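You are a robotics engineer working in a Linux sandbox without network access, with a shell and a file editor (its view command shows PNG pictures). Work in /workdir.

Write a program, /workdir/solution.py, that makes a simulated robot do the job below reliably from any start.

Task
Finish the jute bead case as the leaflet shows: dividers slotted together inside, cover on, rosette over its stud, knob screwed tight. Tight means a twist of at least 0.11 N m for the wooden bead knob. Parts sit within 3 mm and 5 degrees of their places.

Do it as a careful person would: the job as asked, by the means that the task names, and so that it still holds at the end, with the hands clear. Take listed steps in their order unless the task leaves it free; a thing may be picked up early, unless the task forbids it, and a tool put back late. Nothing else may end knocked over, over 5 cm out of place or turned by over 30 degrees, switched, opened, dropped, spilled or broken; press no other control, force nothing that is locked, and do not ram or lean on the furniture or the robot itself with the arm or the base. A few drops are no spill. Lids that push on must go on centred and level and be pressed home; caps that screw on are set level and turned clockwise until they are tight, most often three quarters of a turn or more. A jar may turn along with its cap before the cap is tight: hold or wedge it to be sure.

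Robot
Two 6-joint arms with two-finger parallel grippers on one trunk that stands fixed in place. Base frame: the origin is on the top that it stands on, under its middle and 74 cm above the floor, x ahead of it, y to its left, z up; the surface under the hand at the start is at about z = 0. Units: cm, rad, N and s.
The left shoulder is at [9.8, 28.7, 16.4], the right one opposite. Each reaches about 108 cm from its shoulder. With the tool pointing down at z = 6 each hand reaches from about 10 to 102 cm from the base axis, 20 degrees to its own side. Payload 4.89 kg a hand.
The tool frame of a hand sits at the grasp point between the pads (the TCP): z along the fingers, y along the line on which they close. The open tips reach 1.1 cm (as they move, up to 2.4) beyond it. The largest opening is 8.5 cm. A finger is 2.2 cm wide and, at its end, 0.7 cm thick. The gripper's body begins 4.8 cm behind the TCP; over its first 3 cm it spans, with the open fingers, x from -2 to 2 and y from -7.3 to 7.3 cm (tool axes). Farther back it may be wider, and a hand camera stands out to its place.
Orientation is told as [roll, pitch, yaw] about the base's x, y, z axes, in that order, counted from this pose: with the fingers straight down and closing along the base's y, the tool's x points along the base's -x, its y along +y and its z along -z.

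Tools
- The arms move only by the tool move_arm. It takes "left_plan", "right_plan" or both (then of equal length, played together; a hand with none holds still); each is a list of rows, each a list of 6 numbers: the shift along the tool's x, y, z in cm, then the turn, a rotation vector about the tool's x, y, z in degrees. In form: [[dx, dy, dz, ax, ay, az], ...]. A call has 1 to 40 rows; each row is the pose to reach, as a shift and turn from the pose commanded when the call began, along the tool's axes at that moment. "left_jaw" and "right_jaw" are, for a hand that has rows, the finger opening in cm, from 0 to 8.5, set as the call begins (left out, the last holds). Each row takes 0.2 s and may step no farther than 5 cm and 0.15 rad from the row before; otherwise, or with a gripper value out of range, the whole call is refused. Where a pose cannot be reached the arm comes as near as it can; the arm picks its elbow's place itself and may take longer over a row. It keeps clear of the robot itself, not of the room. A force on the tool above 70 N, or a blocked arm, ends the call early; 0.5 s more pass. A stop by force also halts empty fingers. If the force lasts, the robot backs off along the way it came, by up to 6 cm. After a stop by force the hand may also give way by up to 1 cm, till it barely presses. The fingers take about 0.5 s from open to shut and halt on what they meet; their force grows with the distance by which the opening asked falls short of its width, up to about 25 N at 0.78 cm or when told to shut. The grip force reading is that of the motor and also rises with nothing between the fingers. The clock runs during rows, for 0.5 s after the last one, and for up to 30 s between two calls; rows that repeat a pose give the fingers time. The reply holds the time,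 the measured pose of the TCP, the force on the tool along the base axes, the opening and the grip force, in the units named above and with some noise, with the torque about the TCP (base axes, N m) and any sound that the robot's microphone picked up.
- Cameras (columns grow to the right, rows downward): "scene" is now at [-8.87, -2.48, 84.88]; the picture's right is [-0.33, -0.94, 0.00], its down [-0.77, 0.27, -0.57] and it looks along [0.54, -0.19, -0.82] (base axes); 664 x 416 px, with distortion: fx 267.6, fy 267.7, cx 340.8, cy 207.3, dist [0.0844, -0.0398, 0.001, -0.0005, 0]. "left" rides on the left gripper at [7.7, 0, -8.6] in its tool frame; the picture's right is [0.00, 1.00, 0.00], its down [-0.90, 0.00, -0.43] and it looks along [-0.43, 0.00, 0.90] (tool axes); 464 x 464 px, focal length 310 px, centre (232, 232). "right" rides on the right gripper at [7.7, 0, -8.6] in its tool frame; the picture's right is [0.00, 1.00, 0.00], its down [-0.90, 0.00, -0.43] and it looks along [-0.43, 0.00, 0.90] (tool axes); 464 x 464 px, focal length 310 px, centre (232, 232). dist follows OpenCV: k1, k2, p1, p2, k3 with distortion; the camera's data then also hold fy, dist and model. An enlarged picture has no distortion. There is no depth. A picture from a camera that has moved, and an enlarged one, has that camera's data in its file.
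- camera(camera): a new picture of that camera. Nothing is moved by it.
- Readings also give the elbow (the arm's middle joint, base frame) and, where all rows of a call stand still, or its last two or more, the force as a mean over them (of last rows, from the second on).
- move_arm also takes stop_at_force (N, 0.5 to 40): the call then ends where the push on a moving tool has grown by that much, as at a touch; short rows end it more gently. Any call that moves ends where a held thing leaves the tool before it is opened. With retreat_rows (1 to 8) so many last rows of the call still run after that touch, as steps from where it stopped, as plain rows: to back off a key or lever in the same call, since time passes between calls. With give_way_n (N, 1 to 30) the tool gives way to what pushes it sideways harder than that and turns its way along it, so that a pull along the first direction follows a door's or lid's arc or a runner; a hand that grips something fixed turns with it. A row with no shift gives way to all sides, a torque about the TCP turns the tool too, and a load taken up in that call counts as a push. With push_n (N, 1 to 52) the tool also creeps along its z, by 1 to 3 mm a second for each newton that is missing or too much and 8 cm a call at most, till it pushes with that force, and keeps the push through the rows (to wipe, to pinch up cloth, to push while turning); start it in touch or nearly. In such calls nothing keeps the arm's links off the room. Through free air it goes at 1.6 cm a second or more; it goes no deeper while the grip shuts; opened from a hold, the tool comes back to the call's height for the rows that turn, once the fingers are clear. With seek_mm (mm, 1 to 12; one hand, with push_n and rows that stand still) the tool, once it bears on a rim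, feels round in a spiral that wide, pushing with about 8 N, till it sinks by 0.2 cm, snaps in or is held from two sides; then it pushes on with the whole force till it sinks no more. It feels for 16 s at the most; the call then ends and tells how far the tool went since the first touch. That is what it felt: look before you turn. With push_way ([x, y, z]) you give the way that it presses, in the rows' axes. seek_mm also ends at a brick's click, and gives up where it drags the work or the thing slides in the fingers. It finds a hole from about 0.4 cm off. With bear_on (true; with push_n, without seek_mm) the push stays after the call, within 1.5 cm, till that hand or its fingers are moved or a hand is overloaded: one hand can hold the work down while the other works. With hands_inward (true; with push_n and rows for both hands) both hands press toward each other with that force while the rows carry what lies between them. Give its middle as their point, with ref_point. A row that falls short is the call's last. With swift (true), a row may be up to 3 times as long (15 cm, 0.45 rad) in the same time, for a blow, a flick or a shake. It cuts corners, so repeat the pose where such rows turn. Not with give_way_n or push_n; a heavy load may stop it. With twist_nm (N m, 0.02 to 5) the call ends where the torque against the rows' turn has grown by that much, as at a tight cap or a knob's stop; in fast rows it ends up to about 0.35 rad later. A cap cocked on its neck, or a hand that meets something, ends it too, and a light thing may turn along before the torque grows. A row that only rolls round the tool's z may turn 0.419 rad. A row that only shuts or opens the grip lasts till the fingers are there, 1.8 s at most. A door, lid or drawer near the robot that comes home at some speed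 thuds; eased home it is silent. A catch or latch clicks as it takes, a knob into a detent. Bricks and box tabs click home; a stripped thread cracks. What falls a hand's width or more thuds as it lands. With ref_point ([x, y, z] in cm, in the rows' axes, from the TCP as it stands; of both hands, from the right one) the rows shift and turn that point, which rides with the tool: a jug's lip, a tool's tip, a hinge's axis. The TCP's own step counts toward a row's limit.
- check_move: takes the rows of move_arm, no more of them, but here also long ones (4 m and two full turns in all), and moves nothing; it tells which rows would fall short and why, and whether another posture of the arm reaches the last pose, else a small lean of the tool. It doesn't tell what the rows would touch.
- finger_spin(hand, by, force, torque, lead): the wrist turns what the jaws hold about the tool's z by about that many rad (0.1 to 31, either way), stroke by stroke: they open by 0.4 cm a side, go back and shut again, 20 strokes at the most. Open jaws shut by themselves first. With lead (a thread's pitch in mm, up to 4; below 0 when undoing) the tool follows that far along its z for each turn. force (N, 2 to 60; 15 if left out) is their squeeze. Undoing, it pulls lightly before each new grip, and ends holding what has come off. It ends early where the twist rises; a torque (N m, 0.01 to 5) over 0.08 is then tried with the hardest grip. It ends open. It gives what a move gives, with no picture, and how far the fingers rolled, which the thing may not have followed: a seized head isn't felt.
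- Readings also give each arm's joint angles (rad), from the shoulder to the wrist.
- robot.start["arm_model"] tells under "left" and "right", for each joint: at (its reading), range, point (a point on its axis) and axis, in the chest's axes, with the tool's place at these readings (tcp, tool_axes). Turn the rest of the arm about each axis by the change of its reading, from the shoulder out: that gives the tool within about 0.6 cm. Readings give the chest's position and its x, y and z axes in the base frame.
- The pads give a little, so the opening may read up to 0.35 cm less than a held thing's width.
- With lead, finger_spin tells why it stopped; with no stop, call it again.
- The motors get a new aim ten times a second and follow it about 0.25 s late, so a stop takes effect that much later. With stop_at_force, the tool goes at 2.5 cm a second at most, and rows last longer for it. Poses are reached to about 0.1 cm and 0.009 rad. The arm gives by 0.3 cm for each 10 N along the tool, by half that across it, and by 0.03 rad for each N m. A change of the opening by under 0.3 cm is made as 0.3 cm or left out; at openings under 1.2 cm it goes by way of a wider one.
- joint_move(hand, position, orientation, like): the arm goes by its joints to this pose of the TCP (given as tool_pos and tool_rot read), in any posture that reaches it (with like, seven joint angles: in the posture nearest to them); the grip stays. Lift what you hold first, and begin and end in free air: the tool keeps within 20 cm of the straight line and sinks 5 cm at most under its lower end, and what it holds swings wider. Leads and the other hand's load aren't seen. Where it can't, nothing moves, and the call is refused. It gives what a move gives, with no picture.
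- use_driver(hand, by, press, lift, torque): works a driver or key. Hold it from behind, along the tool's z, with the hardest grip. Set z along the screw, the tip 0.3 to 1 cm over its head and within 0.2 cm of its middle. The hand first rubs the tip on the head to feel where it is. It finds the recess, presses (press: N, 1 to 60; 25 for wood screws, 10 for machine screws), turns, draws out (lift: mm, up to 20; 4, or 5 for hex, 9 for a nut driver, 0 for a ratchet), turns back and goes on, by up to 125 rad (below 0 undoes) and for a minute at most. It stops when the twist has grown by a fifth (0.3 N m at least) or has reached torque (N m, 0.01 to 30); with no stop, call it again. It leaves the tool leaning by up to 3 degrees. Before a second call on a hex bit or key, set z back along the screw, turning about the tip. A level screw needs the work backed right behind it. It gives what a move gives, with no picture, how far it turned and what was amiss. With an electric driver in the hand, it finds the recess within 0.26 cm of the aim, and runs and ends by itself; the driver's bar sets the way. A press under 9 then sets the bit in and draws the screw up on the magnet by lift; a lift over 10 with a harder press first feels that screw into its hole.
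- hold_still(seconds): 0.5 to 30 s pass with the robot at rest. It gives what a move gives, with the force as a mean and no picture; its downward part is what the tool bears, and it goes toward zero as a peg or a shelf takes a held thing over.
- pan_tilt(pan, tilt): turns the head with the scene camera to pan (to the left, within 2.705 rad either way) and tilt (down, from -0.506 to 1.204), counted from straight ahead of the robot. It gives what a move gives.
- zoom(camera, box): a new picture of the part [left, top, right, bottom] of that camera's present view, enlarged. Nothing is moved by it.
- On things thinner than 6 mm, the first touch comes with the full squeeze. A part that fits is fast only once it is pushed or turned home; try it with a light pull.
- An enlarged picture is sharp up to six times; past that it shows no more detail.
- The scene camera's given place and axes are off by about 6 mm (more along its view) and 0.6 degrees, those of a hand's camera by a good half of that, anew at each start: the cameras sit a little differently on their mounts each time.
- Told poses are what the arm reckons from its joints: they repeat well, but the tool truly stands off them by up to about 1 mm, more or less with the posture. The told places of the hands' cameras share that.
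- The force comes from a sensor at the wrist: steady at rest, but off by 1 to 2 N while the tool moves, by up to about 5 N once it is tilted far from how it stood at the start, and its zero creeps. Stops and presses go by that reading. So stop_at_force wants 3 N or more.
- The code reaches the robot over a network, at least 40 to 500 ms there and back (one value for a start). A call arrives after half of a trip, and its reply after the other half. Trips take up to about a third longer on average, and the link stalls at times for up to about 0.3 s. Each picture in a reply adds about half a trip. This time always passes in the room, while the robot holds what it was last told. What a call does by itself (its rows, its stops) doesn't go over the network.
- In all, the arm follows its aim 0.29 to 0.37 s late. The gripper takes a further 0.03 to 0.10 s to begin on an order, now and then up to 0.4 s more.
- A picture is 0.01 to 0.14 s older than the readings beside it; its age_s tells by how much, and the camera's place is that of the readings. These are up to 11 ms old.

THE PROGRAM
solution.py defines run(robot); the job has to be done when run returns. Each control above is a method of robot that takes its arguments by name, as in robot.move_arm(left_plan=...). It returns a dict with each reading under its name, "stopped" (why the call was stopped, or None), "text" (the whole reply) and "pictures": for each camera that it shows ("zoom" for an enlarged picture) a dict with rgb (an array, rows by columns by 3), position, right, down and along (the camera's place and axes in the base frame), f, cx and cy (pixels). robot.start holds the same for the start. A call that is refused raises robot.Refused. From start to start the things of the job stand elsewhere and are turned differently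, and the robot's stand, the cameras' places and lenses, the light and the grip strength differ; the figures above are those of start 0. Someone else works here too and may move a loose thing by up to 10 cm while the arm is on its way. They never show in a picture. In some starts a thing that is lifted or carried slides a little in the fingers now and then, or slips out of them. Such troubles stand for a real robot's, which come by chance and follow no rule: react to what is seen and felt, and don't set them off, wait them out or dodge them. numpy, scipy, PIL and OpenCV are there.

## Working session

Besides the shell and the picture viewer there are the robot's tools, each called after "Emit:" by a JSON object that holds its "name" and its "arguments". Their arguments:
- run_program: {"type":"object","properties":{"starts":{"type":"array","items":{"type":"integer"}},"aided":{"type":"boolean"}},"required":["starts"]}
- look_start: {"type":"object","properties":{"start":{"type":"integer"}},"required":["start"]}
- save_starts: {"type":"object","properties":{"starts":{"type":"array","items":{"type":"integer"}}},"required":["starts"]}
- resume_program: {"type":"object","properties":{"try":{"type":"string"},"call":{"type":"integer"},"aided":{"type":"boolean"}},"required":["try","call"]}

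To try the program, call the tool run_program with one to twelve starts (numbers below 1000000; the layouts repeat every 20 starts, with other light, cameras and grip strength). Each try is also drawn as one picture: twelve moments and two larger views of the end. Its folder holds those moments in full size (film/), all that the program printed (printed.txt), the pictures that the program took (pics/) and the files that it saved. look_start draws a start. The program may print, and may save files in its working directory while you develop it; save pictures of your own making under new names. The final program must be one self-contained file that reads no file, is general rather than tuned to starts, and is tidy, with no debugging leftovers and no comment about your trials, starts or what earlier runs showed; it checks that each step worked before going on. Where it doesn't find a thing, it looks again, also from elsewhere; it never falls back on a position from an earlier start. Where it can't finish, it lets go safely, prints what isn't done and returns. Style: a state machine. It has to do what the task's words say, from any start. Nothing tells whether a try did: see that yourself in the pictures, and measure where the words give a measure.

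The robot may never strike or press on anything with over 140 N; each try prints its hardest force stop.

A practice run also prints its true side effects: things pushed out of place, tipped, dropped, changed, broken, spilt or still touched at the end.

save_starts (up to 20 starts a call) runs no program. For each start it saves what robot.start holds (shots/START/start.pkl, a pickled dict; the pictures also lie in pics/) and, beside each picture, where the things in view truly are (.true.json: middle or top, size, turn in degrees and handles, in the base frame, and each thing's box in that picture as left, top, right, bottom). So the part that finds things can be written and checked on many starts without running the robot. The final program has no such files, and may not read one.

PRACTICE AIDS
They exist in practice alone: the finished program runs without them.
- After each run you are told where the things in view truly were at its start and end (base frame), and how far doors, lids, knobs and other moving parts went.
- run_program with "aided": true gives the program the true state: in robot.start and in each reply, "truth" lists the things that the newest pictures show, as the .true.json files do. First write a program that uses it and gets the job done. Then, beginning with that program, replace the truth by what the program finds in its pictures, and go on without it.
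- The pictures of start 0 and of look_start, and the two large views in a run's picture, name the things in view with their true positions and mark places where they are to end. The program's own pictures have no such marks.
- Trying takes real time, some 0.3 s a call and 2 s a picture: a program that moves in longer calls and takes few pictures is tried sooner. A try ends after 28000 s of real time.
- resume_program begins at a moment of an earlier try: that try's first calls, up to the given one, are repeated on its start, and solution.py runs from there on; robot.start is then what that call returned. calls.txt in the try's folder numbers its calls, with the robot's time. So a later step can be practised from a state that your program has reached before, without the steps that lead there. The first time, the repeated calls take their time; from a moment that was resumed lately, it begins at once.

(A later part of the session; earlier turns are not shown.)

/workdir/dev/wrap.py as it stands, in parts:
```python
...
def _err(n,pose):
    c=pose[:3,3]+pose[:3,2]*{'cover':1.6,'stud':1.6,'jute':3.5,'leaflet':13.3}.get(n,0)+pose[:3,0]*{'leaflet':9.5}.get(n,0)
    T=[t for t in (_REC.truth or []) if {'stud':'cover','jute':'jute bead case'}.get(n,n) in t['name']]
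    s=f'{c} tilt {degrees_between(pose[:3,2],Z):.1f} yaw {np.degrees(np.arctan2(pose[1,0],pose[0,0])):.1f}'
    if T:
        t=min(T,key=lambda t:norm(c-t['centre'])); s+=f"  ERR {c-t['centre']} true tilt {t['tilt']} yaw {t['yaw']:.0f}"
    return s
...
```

```bash
cd /workdir; sed -i "s/^print(/print(/" dev/story.py; cat > dev/s.sh <<'E'
#!/bin/sh
python3 dev/story.py "$@" | sed -e 's/ slipped left hand/ slip/g' -e 's/ slipped right hand/ slipR/g' -e 's/INJ ![a-z]* slip! search/INJ/g' -e 's/fingers did not get hold of [a-z ]*/nohold/g' | grep -v '^ *$' | cut -c1-${W:-900}
E
chmod +x dev/s.sh; dev/s.sh runs/047_*
```

```text
== 047_start72 INJ#61 (35.2 9.1 5.8 t116 y142) G1/5.9/3.8 hand_over#81 !long is not seen in its place! long=0.4
 INJ#150 (33.6 7.3 6.2 t90 y110) G1/5.9/3.8 hand_over#172 long=0.8
 INJ#222 (34.2 19.5 2.8 t0 y-1) short=0.3
 INJ#311 short=0.6
 INJ#334 (34.9 32.3 1.8 t113 y179) G4/10.6/0.3 hand_over#357 set_down#357 (16.2 19.9 1.9 t180 y149) G1/5.6/0.3 hand_over#382 short=0.9
== 047_start75 INJ#67 (30.1 13.5 6.3 t91 y135) G1/5.9/3.8 hand_over#95 !long has shifted in hand! !long has shifted in hand! !long has shifted in hand! set_down#132 (43.9 -28.0 2.4 t4 y180) long=0.3
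 INJ#207 (29.5 15.9 4.8 t108 y-51) G1/5.9/3.8 !long is no longer where it was seen! (29.6 15.9 4.9 t108 y-51) G1/5.9/3.8 hand_over#249 long=0.5
 INJ#304 (27.8 5.3 6.3 t23 y-3) short=1.2
 G1/1.5/0.3 INJ#371 (30.1 32.6 1.6 t108 y-0) G4/10.1/0.3 hand_over#400 set_down#400 (44.1 -24.1 1.9 t180 y-30) G1/5.6/0.3 hand_over#433 hand_over#450 set_down#450 (44.0 -28.0 1.9 t0 y-60) short=0.3
 G1/1.5/0.3 INJ#519 (28.9 12.6 7.5 t8 y-180) short=0.8
== 047_start77 INJ#67 (33.2 10.9 1.8 t68 y179) G4/13.7/0.3 !nohold! (33.2 11.0 1.8 t70 y-176) G4/13.5/0.3 hand_over#121 long=0.3
 INJ#175 (30.1 2.0 4.1 t91 y-83) G1/11.3/3.8 !nohold! (30.4 1.8 4.1 t92 y-82) G1/11.3/3.8 !nohold! (30.1 1.5 4.0 t91 y-84) G1/12.8/3.8 hand_over#252 long=0.9
 !short slip! search#295 (32.6 25.1 2.8 t7 y180) INJ#321 (35.0 18.0 1.9 t69 y180) G4/7.4/0.3 short=0.6
 INJ#375 (34.5 24.8 2.9 t8 y-180) !short slip! search#397 (34.4 25.0 2.8 t0 y180) short=0.6
 INJ#452 (36.0 14.7 3.9 t2 y0) short=1.0
== 047_start78 INJ#61 (34.2 1.2 5.7 t20 y97) G1/3.1/0.3 long=1.0
 INJ#123 (32.8 12.4 2.2 t88 y162) G1/5.9/3.8 hand_over#143 long=0.8
 INJ#189 (34.8 15.5 1.8 t67 y180) G4/11.6/0.3 !nohold! search#223 (34.5 17.5 1.6 t70 y-180) G4/11.3/0.3 !short stuck 1.8 cm over its seat! hand_over#289 set_down#289 (16.2 20.1 1.9 t1 y148) G1/1.5/0.3 short=0.7
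 INJ#343 (35.4 22.4 1.8 t67 y180) G4/7.6/0.3 hand_over#366 set_down#366 (15.9 20.2 1.9 t0 y150) !short slip! search#393 (16.9 21.9 0.5 t86 y148) G1/11.5/3.8 hand_over#427 short=0.2
 INJ#475 (36.6 20.1 2.2 t90 y-178) G1/5.9/3.8 hand_over#495 short=1.0
== 047_start79 INJ#57 (34.0 1.3 5.7 t20 y97) G1/3.1/0.3 long=0.4
 INJ#117 (32.7 14.6 2.2 t90 y162) G1/7.8/3.8 hand_over#139 !long has shifted in hand! !long has shifted in hand! !long has shifted in hand! set_down#180 search#202 (14.2 5.0 0.2 t90 y-120) G1/7.8/3.8 !nohold! (8.5 -1.4 0.1 t89 y-123) shove#245 !no hand can get at long divider!
== 047_start80 INJ#61 (35.3 1.6 4.0 t90 y93) G1/11.3/3.8 !long slip! search#95 (35.1 1.5 4.0 t89 y93) G1/11.3/3.8 hand_over#128 !long is no longer where it was seen! hand_over#136 !long is no longer where it was seen! hand_over#144 !long is no longer where it was seen! set_down#152 search#170 (35.0 1.4 4.0 t89 y-87) G1/12.8/3.8 hand_over#192 long=0.5
 G1/1.9/0.3 INJ#241 (34.2 10.9 4.8 t109 y132) G1/5.9/3.8 hand_over#263 long=1.1
 INJ#309 (35.1 11.6 2.2 t90 y0) G1/10.8/3.8 !short slip! search#333 (35.1 11.4 1.7 t108 y-180) G4/7.1/0.3 hand_over#358 set_down#358 search#376 (17.1 21.9 0.6 t92 y-32) G1/7.8/3.8 #397 move_arm left [20.44, 19.67, 3.14] F [0.2, -0.4, 0.3] w 3.81 stopped in row 4 (left hand): the  hand_over#398 !short is not seen in its place! short=0.5
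 INJ#451 (35.8 14.5 2.1 t89 y-0) G1/5.9/3.8 hand_over#473 short=0.9
 INJ#519 (36.0 16.6 1.5 t75 y-180) G4/6.8/0.3 hand_over#544 set_down#544 (15.8 20.0 1.9 t0 y150) G1/1.5/0.3 short=0.7
```

```bash
cd /workdir; f(){ awk -v a=$2 -v b=$3 '{match($0,/#[0-9]+/); n=substr($0,RSTART+1,RLENGTH-1)+0; if(RSTART&&n>=a&&n<=b&&$0~/^ /) print}' $1/log.txt | sed -e 's/spot \[[^]]*\]//' -e 's/true tilt/T/' -e 's/  */ /g' | cut -c1-150; }; declare -f f > /tmp/f.sh; f runs/047_start79 139 182; python3 dev/ev2.py runs/047_start79 139 232 | cut -c1-130
```

```text
 #148 f27 close long x2 sup 0.94 st 0.00 [21 49]/[44 64] sc 49 [28. 0.05 14. ] tilt 44.6 yaw 165.4 ERR [-0. 0.15 -0. ] T 46 yaw -15
 #162 f28 measure jute x1 sup 1.08 st 0.00 [65]/[86] sc 49 [32.5 0.51 3.52] tilt 0.0 yaw 90.1 ERR [0. 0.01 0.02] T 0 yaw -90
 #162 f29 measure long x2 sup 0.80 st 0.00 [21 26]/[44 40] sc 30 [30.86 0.53 10.21] tilt 0.8 yaw 90.1 ERR [0.06 0.03 0.01] T 1 yaw -90
 #162 f30 measure long x2 sup 0.81 st 0.00 [22 25]/[44 39] sc 30 [30.86 0.52 10.21] tilt 0.8 yaw 90.1 ERR [0.06 0.02 0.01] T 1 yaw -90
 #171 f31 measure jute x1 sup 1.09 st 0.00 [66]/[87] sc 51 [32.47 0.53 3.52] tilt 0.0 yaw 90.1 ERR [-0.03 0.03 0.02] T 0 yaw -90
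 #171 f32 measure long x2 sup 0.84 st 0.00 [14 55]/[44 73] sc 45 [30.81 0.65 10.18] tilt 0.3 yaw 89.9 ERR [0.01 0.05 0.08] T 1 yaw -90
 #171 f33 measure long x2 sup 0.91 st 0.00 [20 55]/[44 74] sc 51 [30.76 0.65 10.09] tilt 0.8 yaw 89.8 ERR [-0.04 0.05 -0.01] T 1 yaw -90
 #180 f34 measure jute x1 sup 1.04 st 0.00 [62]/[86] sc 47 [32.47 0.52 3.53] tilt 0.0 yaw 90.1 ERR [-0.03 0.02 0.03] T 0 yaw -90
 #180 f35 measure long x2 sup 0.75 st 0.00 [21 8]/[44 10] sc 18 [30.74 0.56 10.17] tilt 0.5 yaw 89.7 ERR [-0.06 0.06 0.07] T 1 yaw -90
 #180 f36 measure long x2 sup 0.77 st 0.00 [21 8]/[44 11] sc 19 [30.74 0.57 10.23] tilt 0.3 yaw 89.7 ERR [-0.06 0.07 0.13] T 1 yaw -90
139 L 34.5 14.0 9.1 w 3.8   | long2 [32.7 14.5 7.4] t90 y-18
141 carry_over hand_over R 35.9 -35.6 33.1 w 8.53   |
143 L 30.2 0.6 15.1 w 3.8   | long2 [28.0 -0.1 14.0] t46 y-15
149 close R 21.1 -2.3 18.2 w 1.76   |
157 carry_over R 30.8 6.6 12.9 w 0.28   | long2 [30.8 0.5 10.2] t1 y-90
159 align L 42.8 11.2 16.8 w 4.76   |
164 carry_over R 30.8 6.7 12.9 w 0.28   |
166 align L 36.1 35.7 33.0 w 4.76   |
173 carry_over R 30.9 6.5 12.9 w 0.28   |
175 align L 36.0 35.6 32.9 w 4.76   |
181 set_down R 30.8 6.5 16.6 w 0.28   | long2 [30.8 0.5 13.8] t1 y-90
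183 R 19.1 9.1 6.6 w 0.28   | long2 [16.0 3.9 3.8] t0 y-120
184 R 19.0 9.1 4.6 w 0.28  in row 8 (right hand): the force on the tool changed by as muc | long2 [16.0 3.9 1.9] t0 y-120
185 R 19.0 9.1 4.6 w 1.8   | long2 [15.7 4.1 1.9] t13 y-120
186 R 19.0 9.1 11.6 w 1.8   | long2 [14.2 4.9 0.2] t90 y-120
189 review L 41.0 1.6 21.4 w 4.76   |
192 find R 21.7 1.3 12.6 w 1.8   |
204 search R 35.5 -14.6 22.8 w 1.8   |
222 reach L 15.3 6.7 7.4 w 4.76   |
224 close L 15.2 6.7 5.3 w 4.76   | long2 [9.9 0.0 0.2] t90 y-123
225 L 15.2 6.7 2.2 w 4.76  in row 11 (left hand): the force on the tool changed by as muc | long2 [8.5 -1.5 0.2] t90 y-123
230 find L 19.5 2.2 10.9 w 4.76   |
```

```bash
cd /workdir && wc -l dev/src/* && cat dev/build.sh && cat dev/src/70*
```

```text
   127 dev/src/10_geometry.py
   387 dev/src/20_vision.py
   295 dev/src/30_parts.py
   216 dev/src/40_arm.py
   233 dev/src/50_cell.py
   196 dev/src/60_search.py
   656 dev/src/70_job.py
  2110 total
#!/bin/sh
# build.sh final | dev [extra hook file]
cd /workdir
if [ "$1" = final ]; then cat dev/src/*.py > solution.py; else cat dev/src/*.py dev/wrap.py $2 > solution.py; fi
python3 -m pyflakes solution.py 2>/dev/null | head; python3 -c "import ast;ast.parse(open('solution.py').read())"

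# ---------------------------------------------------------------------- the state machine

STANDOFF = 5.0  # from where a grasp is checked and approached
BACK_OFF = shift(z=-np.linspace(0, STANDOFF, 5))
STEEPEST = 65  # degrees that a hand may lean
MEETING_POINTS = shift(*combos((22, 28, 34), (0,), (14, 20)))  # where a part may change hands
SETBACKS_PER_PART = 12


class Job:
    """Each state is a method that returns the next state."""

    def __init__(self, robot):
        self.robot, self.cell = robot, Cell(robot)
        self.part = self.arm = self.grasp = self.goal = None
        self.eyes, self.fumbles = [], 0  # the side views and the setbacks in the present grasp
        self.setbacks, self.presses = Counter(), Counter()

    def run(self):
        state = self.survey
        while state:
            try:
                state = state()
            except (Setback, self.robot.Refused) as trouble:
                state = self.after(trouble)

    def after(self, trouble):
        """The state in which to go on after a setback."""
        print(f"Setback: {trouble}")
        self.setbacks[self.part] += 1
        if isinstance(trouble, Dropped):
            return self.note_drop
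        if self.spent:
            return self.give_up
        if not self.part:
            return self.survey
        if self.holder:
            self.fumbles += 1
            return self.next_part if self.fumbles < 3 else self.set_down
        return self.review if self.part.done else self.find

    @property
    def spent(self):
        return self.setbacks[self.part] > SETBACKS_PER_PART

    @property
    def holder(self):
        return next((arm for arm in self.cell.arms if arm.part), None)

    @property
    def due(self):
        """The first part that is not in its place."""
        return next((part for part in self.cell.parts if not part.done), None)

    # ---- getting to know the table

    def overview(self, arm, x, y):
        """A picture from high up."""
        goals = tool_pose((x, y, 36), np.array([0, 30, -30]), 5)
        if self.cell.travel(arm, goals[self.cell.gaps(arm, goals, alone=True) > 1]) is None:
            raise Setback(f"the {arm.side} arm found no way to a place over the table")
        return self.cell.shoot(arm)

    def survey(self):
        """Find the case and the leaflet from above."""
        cell, attempt = self.cell, self.setbacks[None]
        cell.board = cell.leaflet = None
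        for arm in cell.arms:
            arm.slide(shift(z=max(37 - arm.aim[2, 3], 0)) @ arm.aim, jaw=8.5)
        x, y = 36 + 5 * (-1) ** attempt * (attempt > 0), 19 + 4 * (attempt % 3)
        shots = [self.overview(arm, x, np.copysign(y, arm.base[1])) for arm in cell.arms]
        grid = level_poses(np.arange(18, 46), np.arange(-20, 21), 0, range(0, 180, 6))
        case = max((best_level(CASE, [shot], grid, 0.45)[0] for shot in shots),
                   key=lambda fit: fit.score)
        grid = level_poses(np.arange(36, 62, 1.2), np.arange(-36, 37, 1.2), 0, range(-24, 25, 3))
        leaflet = best_level(LEAFLET, shots, grid, 0.6)[0]
        if case.support < 0.5:
            raise Setback("the case was not found")
        racked = [sum(scores(replace(part.kind.shape, colour=()), shots, pose[None], 0.4)[0]
                      for part, pose in zip(cell.parts, self.racked(board)))
                  for board in case.pose @ HALF_TURN]
        cell.board = case.pose @ HALF_TURN[np.argmax(racked)]
        cell.leaflet = leaflet.pose if leaflet.support > 0.4 else None
        return self.calibrate

    @staticmethod
    def racked(board):
        return board @ shift(np.array(RACKS), 0, BOARD_TOP + 1.9) @ turn(Z, 90)

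    def calibrate(self):
        """Look at the case's rim from several sides with each hand's camera."""
        cell, boards = self.cell, []
        middle = cell.board[:3, 3] + Z * RIM
        for arm in cell.arms[::-1]:
            cell.park(cell.other(arm))
            inward, shots, arm.cast = -np.sign(arm.base[1]), [], 0.0
            for yaw, pitch, distance in ((90, -5, 24), (0, 10, 20), (-90, 15, 22), (-20, -15, 26)):
                tools = tool_pose((0, 0, 0), inward * yaw + np.array([0, 20, -20]), pitch)
                cameras = tools @ arm.lens
                rays = cameras[:, :3, :3] @ unit(np.array([0, -0.15, 1]))
                tools[:, :3, 3] = middle - distance * rays - cameras[:, :3, 3]
                if cell.travel(arm, tools[cell.gaps(arm, tools) > 1.5]) is not None:
                    shots.append(cell.shoot(arm).expect(NO_BOXES))
            arm.mount, board = calibrate(shots, cell.board)
            shots = [shot.expect(cell.things()) for shot in mounted(shots, arm.mount)]
            arm.cast = colour_cast(shots, board)
            boards.append(board)
        if norm(difference(*boards)[:3]) > 0.3:
            raise Setback("the two cameras disagree on where the case is")
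        cell.board = nudged(boards[0], difference(*boards) / 2)
        return self.take_stock

    def take_stock(self):
        """Note roughly where every part lies, so that the hands keep clear of it."""
        cell = self.cell
        for part, pose in zip(cell.parts, self.racked(cell.board)):
            part.pose = pose
        beside = carry(cell.board, np.array([(-26, 0, 2)]))
        points = beside + ring(12, 0, count=8)[:, :3]
        shots = self.views(None, points, 40, 44, 2)
        for part in cell.parts[len(RACKS):]:
            fits = self.spot(part, shots)
            part.pose = fits[0].pose if fits and fits[0].seen else None
            part.near = beside[0]
        return self.next_part

    def next_part(self):
        if self.holder:
            self.part = self.holder.part
            return self.carry_over if self.part is self.due else self.set_down
        self.part = self.due
        return self.finish if self.spent or not self.part else self.find

    def review(self):
        """Follow the board if it has slid, and make sure that what is on top is still there."""
        cell = self.cell
        shape, pose = (COVER, cell.cover.pose) if cell.cover.done else (CASE, cell.board)
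        shots = cell.views(shape.landmarks(pose), 12, 25, 2, [cell.cover])
        fit = fit_near(shape, shots, pose, leeway((1, 1, 0.03), (0.05, 0.05, 3)), 2000)
        if fit.support > 0.8 and norm(shape.landmarks(fit.pose) - shape.landmarks(pose)) > 0.7:
            cell.slide_board(fit.pose @ inv(pose))
        shots = [self.registered(shot) for shot in shots]
        for part in cell.parts:
            if part.done and part.kind not in DIVIDERS:
                showing = [shot.expect(cell.things([part])) for shot in shots]
                if not (fit_near(part.kind.shape, showing, part.pose, leeway(0.1, 1), 200).seen
                        or self.examine(part, part.pose) and self.in_place(part)):
                    self.part, part.done = part, False
                    raise Setback(f"the {part.kind.name} has left its place")
        return self.next_part

    # ---- finding a part

    def spot(self, part, shots, guess=None):
        """Where the part may lie, going by these shots; the best fit comes first."""
        shape = part.kind.shape
        if not shape.sides:
            seeds = [round_poses(shape, shots)]
        else:
            seeds = [flat_poses(shape, shots) if guess is None else NO_BOXES]
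        if guess is not None:
            seeds.append(scatter(guess, leeway(0.4, 4), 600))
        elif part.kind is LID:
            grid = level_poses(np.arange(15, 52), np.arange(-55, 56), BOARD_TOP + 0.7,
                               range(0, 180, 6))
            grid = grid[np.any([shot.sees(grid[:, :3, 3] + Z) for shot in shots], 0)]
            seeds.append(np.reshape([fit.pose for fit in best_level(shape, shots, grid, 0.45)],
                                    (-1, 4, 4)))
        return resting_fits(self.cell, part, shots, np.concatenate(seeds))

    def views(self, part, points, radius, distance, count, face=None, earlier=()):
        """The earlier shots and enough new ones, registered."""
        eyes = [shot.eye for shot in earlier]
        shots = self.cell.views(points, radius, distance, count - len(eyes), [part], face, eyes)
        return [*earlier, *map(self.registered, shots)]

    def registered(self, shot):
        """The shot, with its camera's pose corrected by the case while its rim is bare."""
        if not self.cell.cover.done and self.part is not self.cell.cover:
            register(shot, CASE, self.cell.board)
        return shot

    def examine(self, part, guess):
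        """Look closely at where the part may be, and again while in doubt; tell if it is there."""
        shape, shots = part.kind.shape, []
        for _ in range(3):
            shots = self.views(part, shape.landmarks(guess), shape.radius + 2.5,
                               17 + 0.6 * shape.radius, max(len(shots) + 1, 2),
                               part.kind.face(guess), shots)
            fits = self.spot(part, shots, guess) if len(shots) > 1 else []
            if not fits or fits[0].support < 0.5:
                return False
            best, moved = fits[0], norm((fits[0].pose - guess)[:3, 3]) > 2
            guess, shots = best.pose, [] if moved else shots
            confirmed = best.seen and np.sum(best.found > 10) > 1 and not moved
            if confirmed and best.support > 0.85:
                break
        if confirmed and part.kind in DIVIDERS:
            part.pose = grounded(self.cell, part, shots, guess)
        elif confirmed:
            part.pose = spun_level(guess) if part.on else guess
        return confirmed

    def find(self):
        """Make sure of the part where it was last seen."""
        part = self.part
        if part.pose is None:
            return self.search
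        if self.examine(part, part.pose):
            return self.judge
        part.near, part.pose = part.pose[:3, 3], None
        return self.search

    def search(self):
        """Look round where the part was last, and then over the rest of the table."""
        cell, part = self.cell, self.part
        for place in map(cell.place_of, [part, *cell.twins(part)]):
            if norm(place[:2, 3] - part.near[:2]) < 2.5 and self.examine(part, place):
                return self.judge
        grid = sorted(itertools.product((20, 40), range(-44, 45, 22)),
                      key=lambda spot: norm(spot - part.near[:2]))
        for x, y in [part.near[:2], *grid]:
            points = (x, y, 3) + ring(7, 0, count=8)[:, :3]
            shots = self.views(part, points, 16, 30, 3)
            for fit in self.spot(part, shots)[:2]:
                if fit.support > 0.5 and fit.stained < 0.5 and self.examine(part, fit.pose):
                    return self.judge
        raise Setback(f"the {part.kind.name} was not found")

    def offset(self, part):
        """How far the part lies from its place, in cm and in degrees."""
        place = nearest_place(part, part.pose, self.cell.place_of(part))
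        step = difference(part.pose, place)
        return norm(step[:3]), np.degrees(norm(step[3:]))

    def in_place(self, part):
        return all(np.less(self.offset(part), part.kind.slack))

    def judge(self):
        """Decide what is left to do with a part that has just been seen."""
        cell, part = self.cell, self.part
        for twin in cell.twins(part):
            if norm((cell.place_of(twin) - part.pose)[:2, 3]) < 1:
                part.place, twin.place = twin.place, part.place
        distance, angle = self.offset(part)
        if part is not self.due:
            part.done = distance < 1
            return (self.unscrew if part.kind is BEAD else self.reach) if part.done else self.next_part
        if part.kind is BEAD:
            return self.screw if distance < BEAD.thread + 0.3 and angle < 15 else self.reach
        if self.in_place(part):
            return self.tick_off
        if self.engaged(part) and self.presses[part] < 3:
            return self.press
        later = cell.parts[cell.parts.index(part):]
        return self.make_way if any(each.on and each.done for each in later) else self.reach

    def make_way(self):
        """Turn to the last part that was put on, which has to come off for an earlier one."""
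        for part in self.cell.parts:
            if part.done:
                self.part, part.pose = part, self.cell.place_of(part)
        return self.find

    def engaged(self, part):
        """Whether the part is a divider that stands partly in its place."""
        local = inv(nearest_place(part, part.pose, self.cell.place_of(part))) @ part.pose
        return (part.kind in DIVIDERS and all(np.abs(local[:3, 3]) < (0.8, 0.25, part.kind.caught))
                and degrees_between(local[:3, 1], Y) < 7 and degrees_between(local[:3, 0], X) < 25)

    def tick_off(self):
        part = self.part
        distance, angle = self.offset(part)
        print(f"The {part.kind.name} is seen {10 * distance:.1f} mm and {angle:.1f} degrees "
              "from its place.")
        part.pose, part.done = nearest_place(part, part.pose, self.cell.place_of(part)), True
        return self.next_part if self.due else self.review

    # ---- taking a part

    def placings(self, arm, grip, opening):
        """Tool poses that put the part in its place when held so, the easiest first."""
        cell, part = self.cell, self.part
        tools = shift(z=part.kind.thread) @ cell.place_of(part) @ part.kind.symmetries @ inv(grip)
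        tools = tools[lean_of(tools) < STEEPEST]
        for height in (0, part.kind.hover):
            gaps = cell.gaps(arm, shift(z=height) @ tools, gripper_boxes(opening), [part], True)
            tools = tools[gaps > 0.1]
        turning = norm(difference(arm.aim, tools)[:, 3:], axis=1)
        return tools[np.argsort(arm.strain(tools) + turning / 2 + 4 * arm.crossing(tools))]

    def handovers(self, giver, grip, opening):
        """Ways to pass the part on: where it is held out, and the other hand's grasp of it."""
        cell, part, taker = self.cell, self.part, self.cell.other(giver)
        in_the_way = np.concatenate(inv(grip) @ BACK_OFF[:, None] @ gripper_boxes(opening))
        grasps = part.kind.grasps
        hands = np.array([np.concatenate(grasp.tool @ BACK_OFF[::2, None] @ gripper_boxes(grasp.opening))
                          for grasp in grasps])
        apart = np.concatenate([clearance(some, in_the_way, 2.5) for some in np.array_split(hands, 20)])
< truncated lines 315-371 >
...ingers rise as they push, so that the part is not driven into a gap.
        """
        cell, part = self.cell, self.part
        middle = part.pose[:3, 3]
        corners = np.vstack(carry(part.pose @ part.kind.shape.boxes, CUBE)) - middle
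        aside, depth, yaw, pitch = combos((0, 0.6, -0.6, 1.2, -1.2), (0.8, 0.5, 0.25, 0.05),
                                          range(0, 360, 90), (0, 25, -25))
        tips = tool_pose(np.stack([0 * aside, aside, -depth], 1), yaw, pitch)
        costs = np.abs(aside) + np.abs(pitch) / 20 - 3 * depth
        for way, arm in itertools.product(cell.ways_out(part), cell.nearest_first(middle)):
            rear = corners[np.argsort(corners @ way)[:4]]
            behind = middle + way * (rear[0] @ way - 1.7) + Z * rear[:, 2].mean()
            starts = frame(behind, rotation(Z * np.arctan2(way[1], way[0]))) @ tips
            starts = starts[np.argsort(costs + arm.strain(starts))] @ shift(z=-fingertip(0))
            for stroke in frame(np.linspace(0 * way, 3 * way, 4)):
                gaps = cell.gaps(arm, stroke @ starts, gripper_boxes(0), [part], True)
                starts = starts[gaps > 0]
            if cell.travel(arm, shift(z=3) @ starts[:6], 0.0, stroke @ starts) is not None:
                arm.slide(shift(z=-3.2) @ arm.aim, 0.4, stop_at_force=3)
                arm.slide(shift(z=0.12) @ arm.aim)
                rise = max(behind[2] + fingertip(0) - arm.aim[2, 3], 0)
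                arm.slide(shift(z=rise) @ stroke @ arm.aim, 0.2, stop_at_force=4)
                arm.slide(frame(5 * Z - way) @ arm.aim, 2.0)
                part.pose, part.near = None, middle
                self.setbacks[part] += 1
                return self.review
        raise Setback(f"no hand can get at the {part.kind.name}")

    def approach(self, arm, pose, grasps):
        """Go to just short of one of the grasps; tell if there was a way."""
        if not grasps:
            return False
        tools = pose @ np.array([grasp.tool for grasp in grasps])
        index = self.cell.travel(arm, tools @ BACK_OFF[-1], grasps[0].opening, tools)
        if index is not None:
            self.arm, self.grasp = arm, grasps[index]
        return index is not None

    def close(self):
        """Make sure that the part is still there, take it, and lift it clear."""
        cell, part, arm, grasp, giver = self.cell, self.part, self.arm, self.grasp, self.holder
        shape, name = part.kind.shape, part.kind.name
        guess = giver.load if giver else part.pose
        shots = [cell.shoot(each, guess[:3, 3], shape.radius + 1, [part])
                 for each in (arm, giver) if each]
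        for shot in shots if giver else ():
            shot.squeeze = giver.squeeze()
        play = leeway(0.3, 5) if giver else leeway((0.2, 0.2, 0.04), (0.7, 0.7, 1.5))
        fit = fit_near(shape, shots, guess, play, 1500)
        if not fit.seen:
            raise Setback(f"the {name} is no longer where it was seen")
        goal = fit.pose @ grasp.tool
        arm.slide(goal @ shift(z=-3), jaw=grasp.opening)
        arm.slide(goal @ shift(z=grasp.feel), 0.35, stop_at_force=4)
        reached = (inv(arm.tool) @ goal)[2, 3] < 0.4
        if reached:
            for pose in fit.pose @ grasp.way[1:]:
                arm.slide(pose, 0.15, stop_at_force=8)
            arm.set_jaw(grasp.closed)
        if not reached or not 0.09 < arm.width - grasp.closed < 1.4:
            arm.set_jaw(grasp.opening)
            arm.slide(arm.aim @ BACK_OFF[-1])
            raise Setback(f"the fingers did not get hold of the {name}")
        goal = fit.pose @ grasp.way[-1]
        pose = goal @ shift(y=(inv(goal) @ arm.tool)[1, 3]) @ grasp.grip
        if giver:
            giver.let_go()
        arm.take_up(part, pose, grasp)
        self.eyes, self.fumbles = [], 0
        if giver:
            giver.slide(giver.aim @ BACK_OFF[-1] @ BACK_OFF[-1])
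            cell.park(giver)
        else:
            rise = max(LOW_THINGS - lowest(arm.tool @ arm.hand_boxes()), part.kind.entry + 1)
            arm.slide(shift(z=rise) @ arm.aim, 1.5)
        return self.next_part

    def hand_over(self):
        """Hold the part out, and bring the other hand to a grasp that lets it place the part."""
        cell, giver = self.cell, self.holder
        taker = cell.other(giver)
        for pose, grasp in itertools.islice(self.handovers(giver, giver.grip, giver.grasp.opening), 4):
            cell.park(taker)
            if (cell.travel(giver, [pose @ inv(giver.grip)]) is not None
                    and self.approach(taker, giver.load, [grasp])):
                return self.close
        return self.set_down

    def note_drop(self):
        """Draw back from where the part fell."""
        arm = self.holder
        self.part = arm.part
        self.part.near = arm.let_go()[:3, 3]
        arm.slide(shift(z=6) @ arm.aim, jaw=8.5)
        return self.give_up if self.spent else self.search

    def set_down(self):
        """Put the part on an open spot, as near the right way up as can be, to take it anew."""
        cell, arm = self.cell, self.holder
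        part = self.part = arm.part
        self.setbacks[part] += 1
        boxes = arm.hand_boxes()
        arm.slide(shift(z=np.clip(12 - lowest(arm.tool @ boxes), 0, 4)) @ arm.aim, 1.5)
        tools = tool_pose((0, 0, 0), *combos(range(-180, 180, 30), range(-80, 81, 10)))
        centred = frame(-(tools @ arm.grip)[:, :3, 3]) @ tools
        raised = shift(z=2 - lowest(centred[:, None] @ boxes)) @ centred
        tools = np.concatenate(cell.open_spots(arm.tool[:3, 3])[:6, None] @ raised)
        tools = tools[cell.gaps(arm, tools, alone=True) > 1]
        poses = tools @ arm.grip
        tools = tools[np.argsort(part.kind.tilt(poses) / 10 + poses[:, 2, 3] + lean_of(tools) / 30
                                 + arm.strain(tools))]
        if cell.travel(arm, tools[:36:3]) is None:
            raise Setback(f"there is no way to a spot for the {part.kind.name}")
        arm.slide(shift(z=-2.4) @ arm.aim, 0.4, stop_at_force=3)
        part.pose = arm.let_go()
        arm.slide(shift(z=2) @ arm.aim @ BACK_OFF[-1], 2.0)
        return self.review

    # ---- putting it in its place

    def carry_over(self):
        """Carry the part to just over its place; beside the stud, so that this stays in view."""
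        cell, part, arm = self.cell, self.part, self.holder
        aside = part.kind.shape.radius + 0.8 if part.on else 0
        seats = self.placings(arm, arm.grip, arm.grasp.opening)[:8]
        goals = [shift(*(-aside * unit(tool[:2, 0])), part.kind.hover) @ tool for tool in seats]
        if not goals or cell.travel(arm, goals, onward=seats) is None:
            return self.hand_over
        return self.align

    def measure(self):
        """See from both hands how the part is held; gives its place as the holder sees it."""
        cell, part, arm = self.cell, self.part, self.holder
        shape, flat = part.kind.shape, part.kind in DIVIDERS
        seat, base = (STUD, part.on.pose) if part.on else (CASE, cell.board)
        points = np.vstack([shape.landmarks(arm.load), seat.landmarks(base)])
        middle = (points.min(0) + points.max(0)) / 2
        radius = norm(points - middle, axis=1).max() + 1
        eyes = [(arm.tool @ arm.lens)[:3, 3]] + self.eyes
        side = cell.look(cell.other(arm), points, radius, 26, eyes, 55, [part.on],
                         part.kind.face(arm.load) if flat else None)
        arm.follow(arm.aim[None])
        shots = [cell.shoot(arm, middle, radius, [part.on])] + ([side] if side else [])
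        self.eyes.append(shots[-1].eye)

        for shot in shots:
            shot.expect(np.concatenate([arm.load @ shape.boxes, cell.things([part.on])]))
        fits = [fit_near(seat, shots[:1], base, leeway((0.15, 0.15, 0.03), (0.05, 0.05, 0.3)))]
        base = fits[0].pose if fits[0].seen else base
        fits += [register(shot, seat, base) for shot in shots[1:]]
        if part.on and all(fit.support < 0.4 for fit in fits) and fits[-1].expected[0] > 15:
            raise Setback("the stud is not where it was")

        for shot in shots:
            shot.expect(cell.things()).squeeze = arm.squeeze()
        turns = (1, 8, 1) if flat else (2, 20, 3) if part.on else (0.3, 6, 6)
        play = leeway((0.5, 0.06, 0.5), turns, arm.tool[:3, :3])
        fit = max((fit_near(shape, shots, arm.load, scale * play, 2500) for scale in (1, 2.5)),
                  key=lambda fit: fit.score)
        if not fit.seen:
            raise Setback(f"the {part.kind.name} is not seen in the hand")
        arm.grip = inv(arm.tool) @ fit.pose
        return base @ part.place

    def align(self):
        """Measure the part in the hand, and work out the tool pose that seats it."""
        part, arm = self.part, self.holder
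        place = self.measure()
        seat = shift(z=part.kind.thread) @ nearest_place(part, arm.load, place)
        self.goal = seat @ inv(arm.grip)
        room = self.cell.gaps(arm, self.goal[None], arm.hand_boxes(loaded=False), alone=True)[0]
        if norm(difference(arm.aim, self.goal)[3:]) > 0.17 or room < 0 and not part.on:
            raise Setback(f"the {part.kind.name} has shifted in the hand")
        return self.insert

    def insert(self):
        """Line the part up over its seat and lower it until it bears."""
        part, arm, kind = self.part, self.holder, self.part.kind
        above = shift(z=kind.hover) @ self.goal
        if norm(difference(arm.aim, above)[3:]) > 0.04:
            arm.slide(shift(z=0.7) @ arm.aim)
        for _ in range(3):
            arm.slide(above, 1.5)
            if norm((arm.load - above @ arm.grip)[:2, 3]) < 0.06:
                break
        arm.slide(shift(z=-0.5) @ self.goal, 0.2 if part.on else 0.3, stop_at_force=kind.push)
        if part.on and arm.tool[2, 3] - self.goal[2, 3] > kind.caught:
            arm.follow(arm.aim[None], push_n=6, seek_mm=3, push_way=list(-arm.aim[2, :3]))
        height = arm.tool[2, 3] - self.goal[2, 3]
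        if height > kind.caught:
            arm.slide(above, 1.0)
            raise Setback(f"the {kind.name} stuck {height:.1f} cm over its seat")
        return self.release

    def release(self):
        arm = self.arm = self.holder
        self.part.pose = arm.let_go()
        arm.slide(shift(z=2) @ arm.aim @ shift(z=-3), 2.0)
        return self.check

    def check(self):
        """Look from both hands at the part that has been let go."""
        cell, part = self.cell, self.part
        middle, radius = (part.pose, 4) if part.on else (cell.board @ shift(z=RIM), 10)
        shots = [self.registered(cell.shoot(arm, middle[:3, 3], radius, [part]))
                 for arm in cell.arms]
        seat = shift(z=part.kind.thread) @ nearest_place(part, part.pose, cell.place_of(part))
        fit = max((fit_near(part.kind.shape, shots, guess, leeway(0.3, 3))
                   for guess in (part.pose, seat)), key=lambda fit: fit.score)
        if fit.seen:
            part.pose = fit.pose
        if not fit.seen or self.judge() not in (self.tick_off, self.screw):
            raise Setback(f"the {part.kind.name} is not seen in its place")
        return self.judge

    def press(self):
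        """Push a divider that has stuck on its way in home, at its high end, with shut fingers."""
        cell, part = self.cell, self.part
        self.presses[part] += 1
        along = np.clip(30 * part.pose[2, 0], -1, 1) * (part.kind.shape.boxes[0, 0, 0] - 2)
        spot = shift(along, 0, 1.9 + fingertip(0))
        home = nearest_place(part, part.pose, cell.place_of(part)) @ spot
        touch = frame((part.pose @ spot)[:3, 3], home[:3, :3])
        goals = shift(z=2) @ touch @ turn(Z, [90, -90]) @ TOOL_DOWN
        for arm in cell.nearest_first(home[:3, 3]):
            goals = goals[np.argsort(arm.strain(goals))]
            if cell.travel(arm, goals, 0.0, shift(z=-2) @ goals) is not None:
                above = arm.aim
                arm.slide(frame(home[:3, 3] - 0.3 * Z, above[:3, :3]), 0.3,
                          stop_at_force=4 + 4 * self.presses[part])
                arm.slide(shift(z=3) @ above, 2.0)
                arm.set_jaw(4.0)
                return self.check
        raise Setback(f"no hand can get over the {part.kind.name}")

    def spin(self, way, torque):
        """Take the knob from straight above and turn it until that stops; tell how it stopped."""
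        cell, part = self.cell, self.part
        centre = np.append(cell.place_of(part)[:2, 3], part.pose[2, 3])
        tool = frame(centre) @ FROM_ABOVE.tool
        for arm in cell.nearest_first(centre):
            cell.park(cell.other(arm))
            if cell.travel(arm, [shift(z=3) @ tool], FROM_ABOVE.opening, [tool]) is not None:
                break
        else:
            raise Setback("no hand can get over the knob")
        self.arm = arm
        arm.slide(tool, 0.4, stop_at_force=5)
        for _ in range(5):
            reply = self.robot.finger_spin(hand=arm.side, by=25 * way, force=15, torque=torque,
                                           lead=way * PITCH)
            arm.took(reply)
            if reply["stopped"]:
                break
        return reply["stopped"] or ""

    def unscrew(self):
        """Take the knob off the stud."""
        self.spin(-1, 3 * TWIST)
        part, arm = self.part, self.arm
        holding = arm.width < FROM_ABOVE.width + 0.2
        if holding:
            arm.take_up(part, arm.tool @ FROM_ABOVE.grip, FROM_ABOVE)
        arm.slide(shift(z=5) @ arm.aim, 0.5)
        if not holding:
            raise Setback("the knob did not come off")
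        return self.set_down

    def screw(self):
        """Turn the knob until it is tight, and see that it has gone all the way down."""
        stop = self.spin(1, TWIST)
        cell, part, arm = self.cell, self.part, self.arm
        arm.set_jaw(4.0)
        arm.slide(shift(z=5) @ arm.aim, 2.0)
        if not (self.examine(part, cell.place_of(part)) and self.in_place(part)):
            raise Setback("the knob is not seen all the way down")
        if "rose to the torque" not in stop:
            raise Setback("the knob is not tight yet")
        print(f"The knob has been tightened to {TWIST} N m.")
        return self.tick_off

    # ---- ending

    def give_up(self):
        """Put down what is held, as long as that is possible."""
        if self.holder and self.setbacks[self.part] < SETBACKS_PER_PART + 3:
            return self.set_down
        return self.finish

    def finish(self):
        """Draw both hands back, and tell how far the job has got."""
        left = ", ".join(part.kind.name for part in self.cell.parts if not part.done)
        print(f"Not done: {left}." if left else "The bead case is finished.")
        for arm in self.cell.arms * 2:
            with suppress(Setback, self.robot.Refused):
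                self.cell.park(arm)


def run(robot):
    Job(robot).run()
```

```bash
cd /workdir && sed -n 305,375p dev/src/70_job.py
```

```text
                    or not len(self.placings(taker, grasp.grip, grasp.opening))):
                continue
            upright = frame(axes=rotation(swing(unit(tools[:, :3, 2].sum(0)), -Z)))
            poses = np.concatenate(MEETING_POINTS[:, None] @ ANY_TURN @ upright)
            giving, taking = poses @ tools[0], poses @ tools[1]
            room = np.min([cell.gaps(giver, giving, gripper_boxes(opening), [part], True),
                           cell.gaps(taker, taking, gripper_boxes(grasp.opening), [part], True),
                           clearance(giver.posture(giving)[0], taker.posture(taking)[0], 4) - 2], 0)
            costs = (8 * giver.crossing(giving) + giver.strain(giving) + taker.strain(taking)
                     + poses[:, 2, 3] / 10 - np.maximum(room, 0))
            if (room > 1).any():
                yield poses[np.where(room > 1, costs, np.inf).argmin()], grasp

    def grasps(self, arm):
        """The grasps for which this arm has room, the easiest first."""
        cell, part = self.cell, self.part
        grasps = part.kind.grasps_at(part.pose)
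        tools = part.pose @ np.array([grasp.tool for grasp in grasps])
        costs = [grasp.cost for grasp in grasps] + lean_of(tools) / 12 + arm.strain(tools)
        for index in np.argsort(costs):
            grasp = grasps[index]
            way = part.pose @ grasp.way
            if lean_of(way[0]) < STEEPEST and all(
                    cell.gaps(arm, poses, gripper_boxes(opening), [part], True).min() > 0
                    for poses, opening in ((way, grasp.opening), (way[-1:], grasp.width),
                                           (way[0] @ BACK_OFF[1:], grasp.opening))):
                yield grasp

    def reach(self):
        """Bring a hand to a grasp that lets it place the part, or pass it on, or at least shift it."""
        cell, part = self.cell, self.part
        arms = cell.nearest_first(part.pose[:3, 3])
        tests = ((lambda *hold: len(self.placings(*hold)), 40),
                 (lambda *hold: next(self.handovers(*hold), None), 3))
        for (test, count), arm in itertools.product(tests, arms):
            useful = (grasp for grasp in self.grasps(arm)
                      if test(arm, grasp.grip, grasp.opening))
            if self.approach(arm, part.pose, list(itertools.islice(useful, count))):
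                return self.close
        for arm in arms:
            from_above = sorted(self.grasps(arm), key=lambda grasp: round(grasp.tool[2, 2], 2))
            if self.approach(arm, part.pose, from_above[::len(from_above) // 40 + 1]):
                return self.close
        for twin in cell.twins(part):
            if part.pose[2, 2] < 0.99 < twin.pose[2, 2] and norm((twin.pose - part.pose)[:3, 3]) < 12:
                part.pose, twin.pose = twin.pose, part.pose  # a neighbour in its rack goes first
                return self.find
        return self.shove

    def shove(self):
        """Push a part that no hand can grasp a little toward open ground, with shut fingers.

        The fingers rise as they push, so that the part is not driven into a gap.
        """
        cell, part = self.cell, self.part
        middle = part.pose[:3, 3]
        corners = np.vstack(carry(part.pose @ part.kind.shape.boxes, CUBE)) - middle
        aside, depth, yaw, pitch = combos((0, 0.6, -0.6, 1.2, -1.2), (0.8, 0.5, 0.25, 0.05),
                                          range(0, 360, 90), (0, 25, -25))
        tips = tool_pose(np.stack([0 * aside, aside, -depth], 1), yaw, pitch)
        costs = np.abs(aside) + np.abs(pitch) / 20 - 3 * depth
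        for way, arm in itertools.product(cell.ways_out(part), cell.nearest_first(middle)):
            rear = corners[np.argsort(corners @ way)[:4]]
            behind = middle + way * (rear[0] @ way - 1.7) + Z * rear[:, 2].mean()
            starts = frame(behind, rotation(Z * np.arctan2(way[1], way[0]))) @ tips
            starts = starts[np.argsort(costs + arm.strain(starts))] @ shift(z=-fingertip(0))
            for stroke in frame(np.linspace(0 * way, 3 * way, 4)):
                gaps = cell.gaps(arm, stroke @ starts, gripper_boxes(0), [part], True)
                starts = starts[gaps > 0]
            if cell.travel(arm, shift(z=3) @ starts[:6], 0.0, stroke @ starts) is not None:
                arm.slide(shift(z=-3.2) @ arm.aim, 0.4, stop_at_force=3)
```

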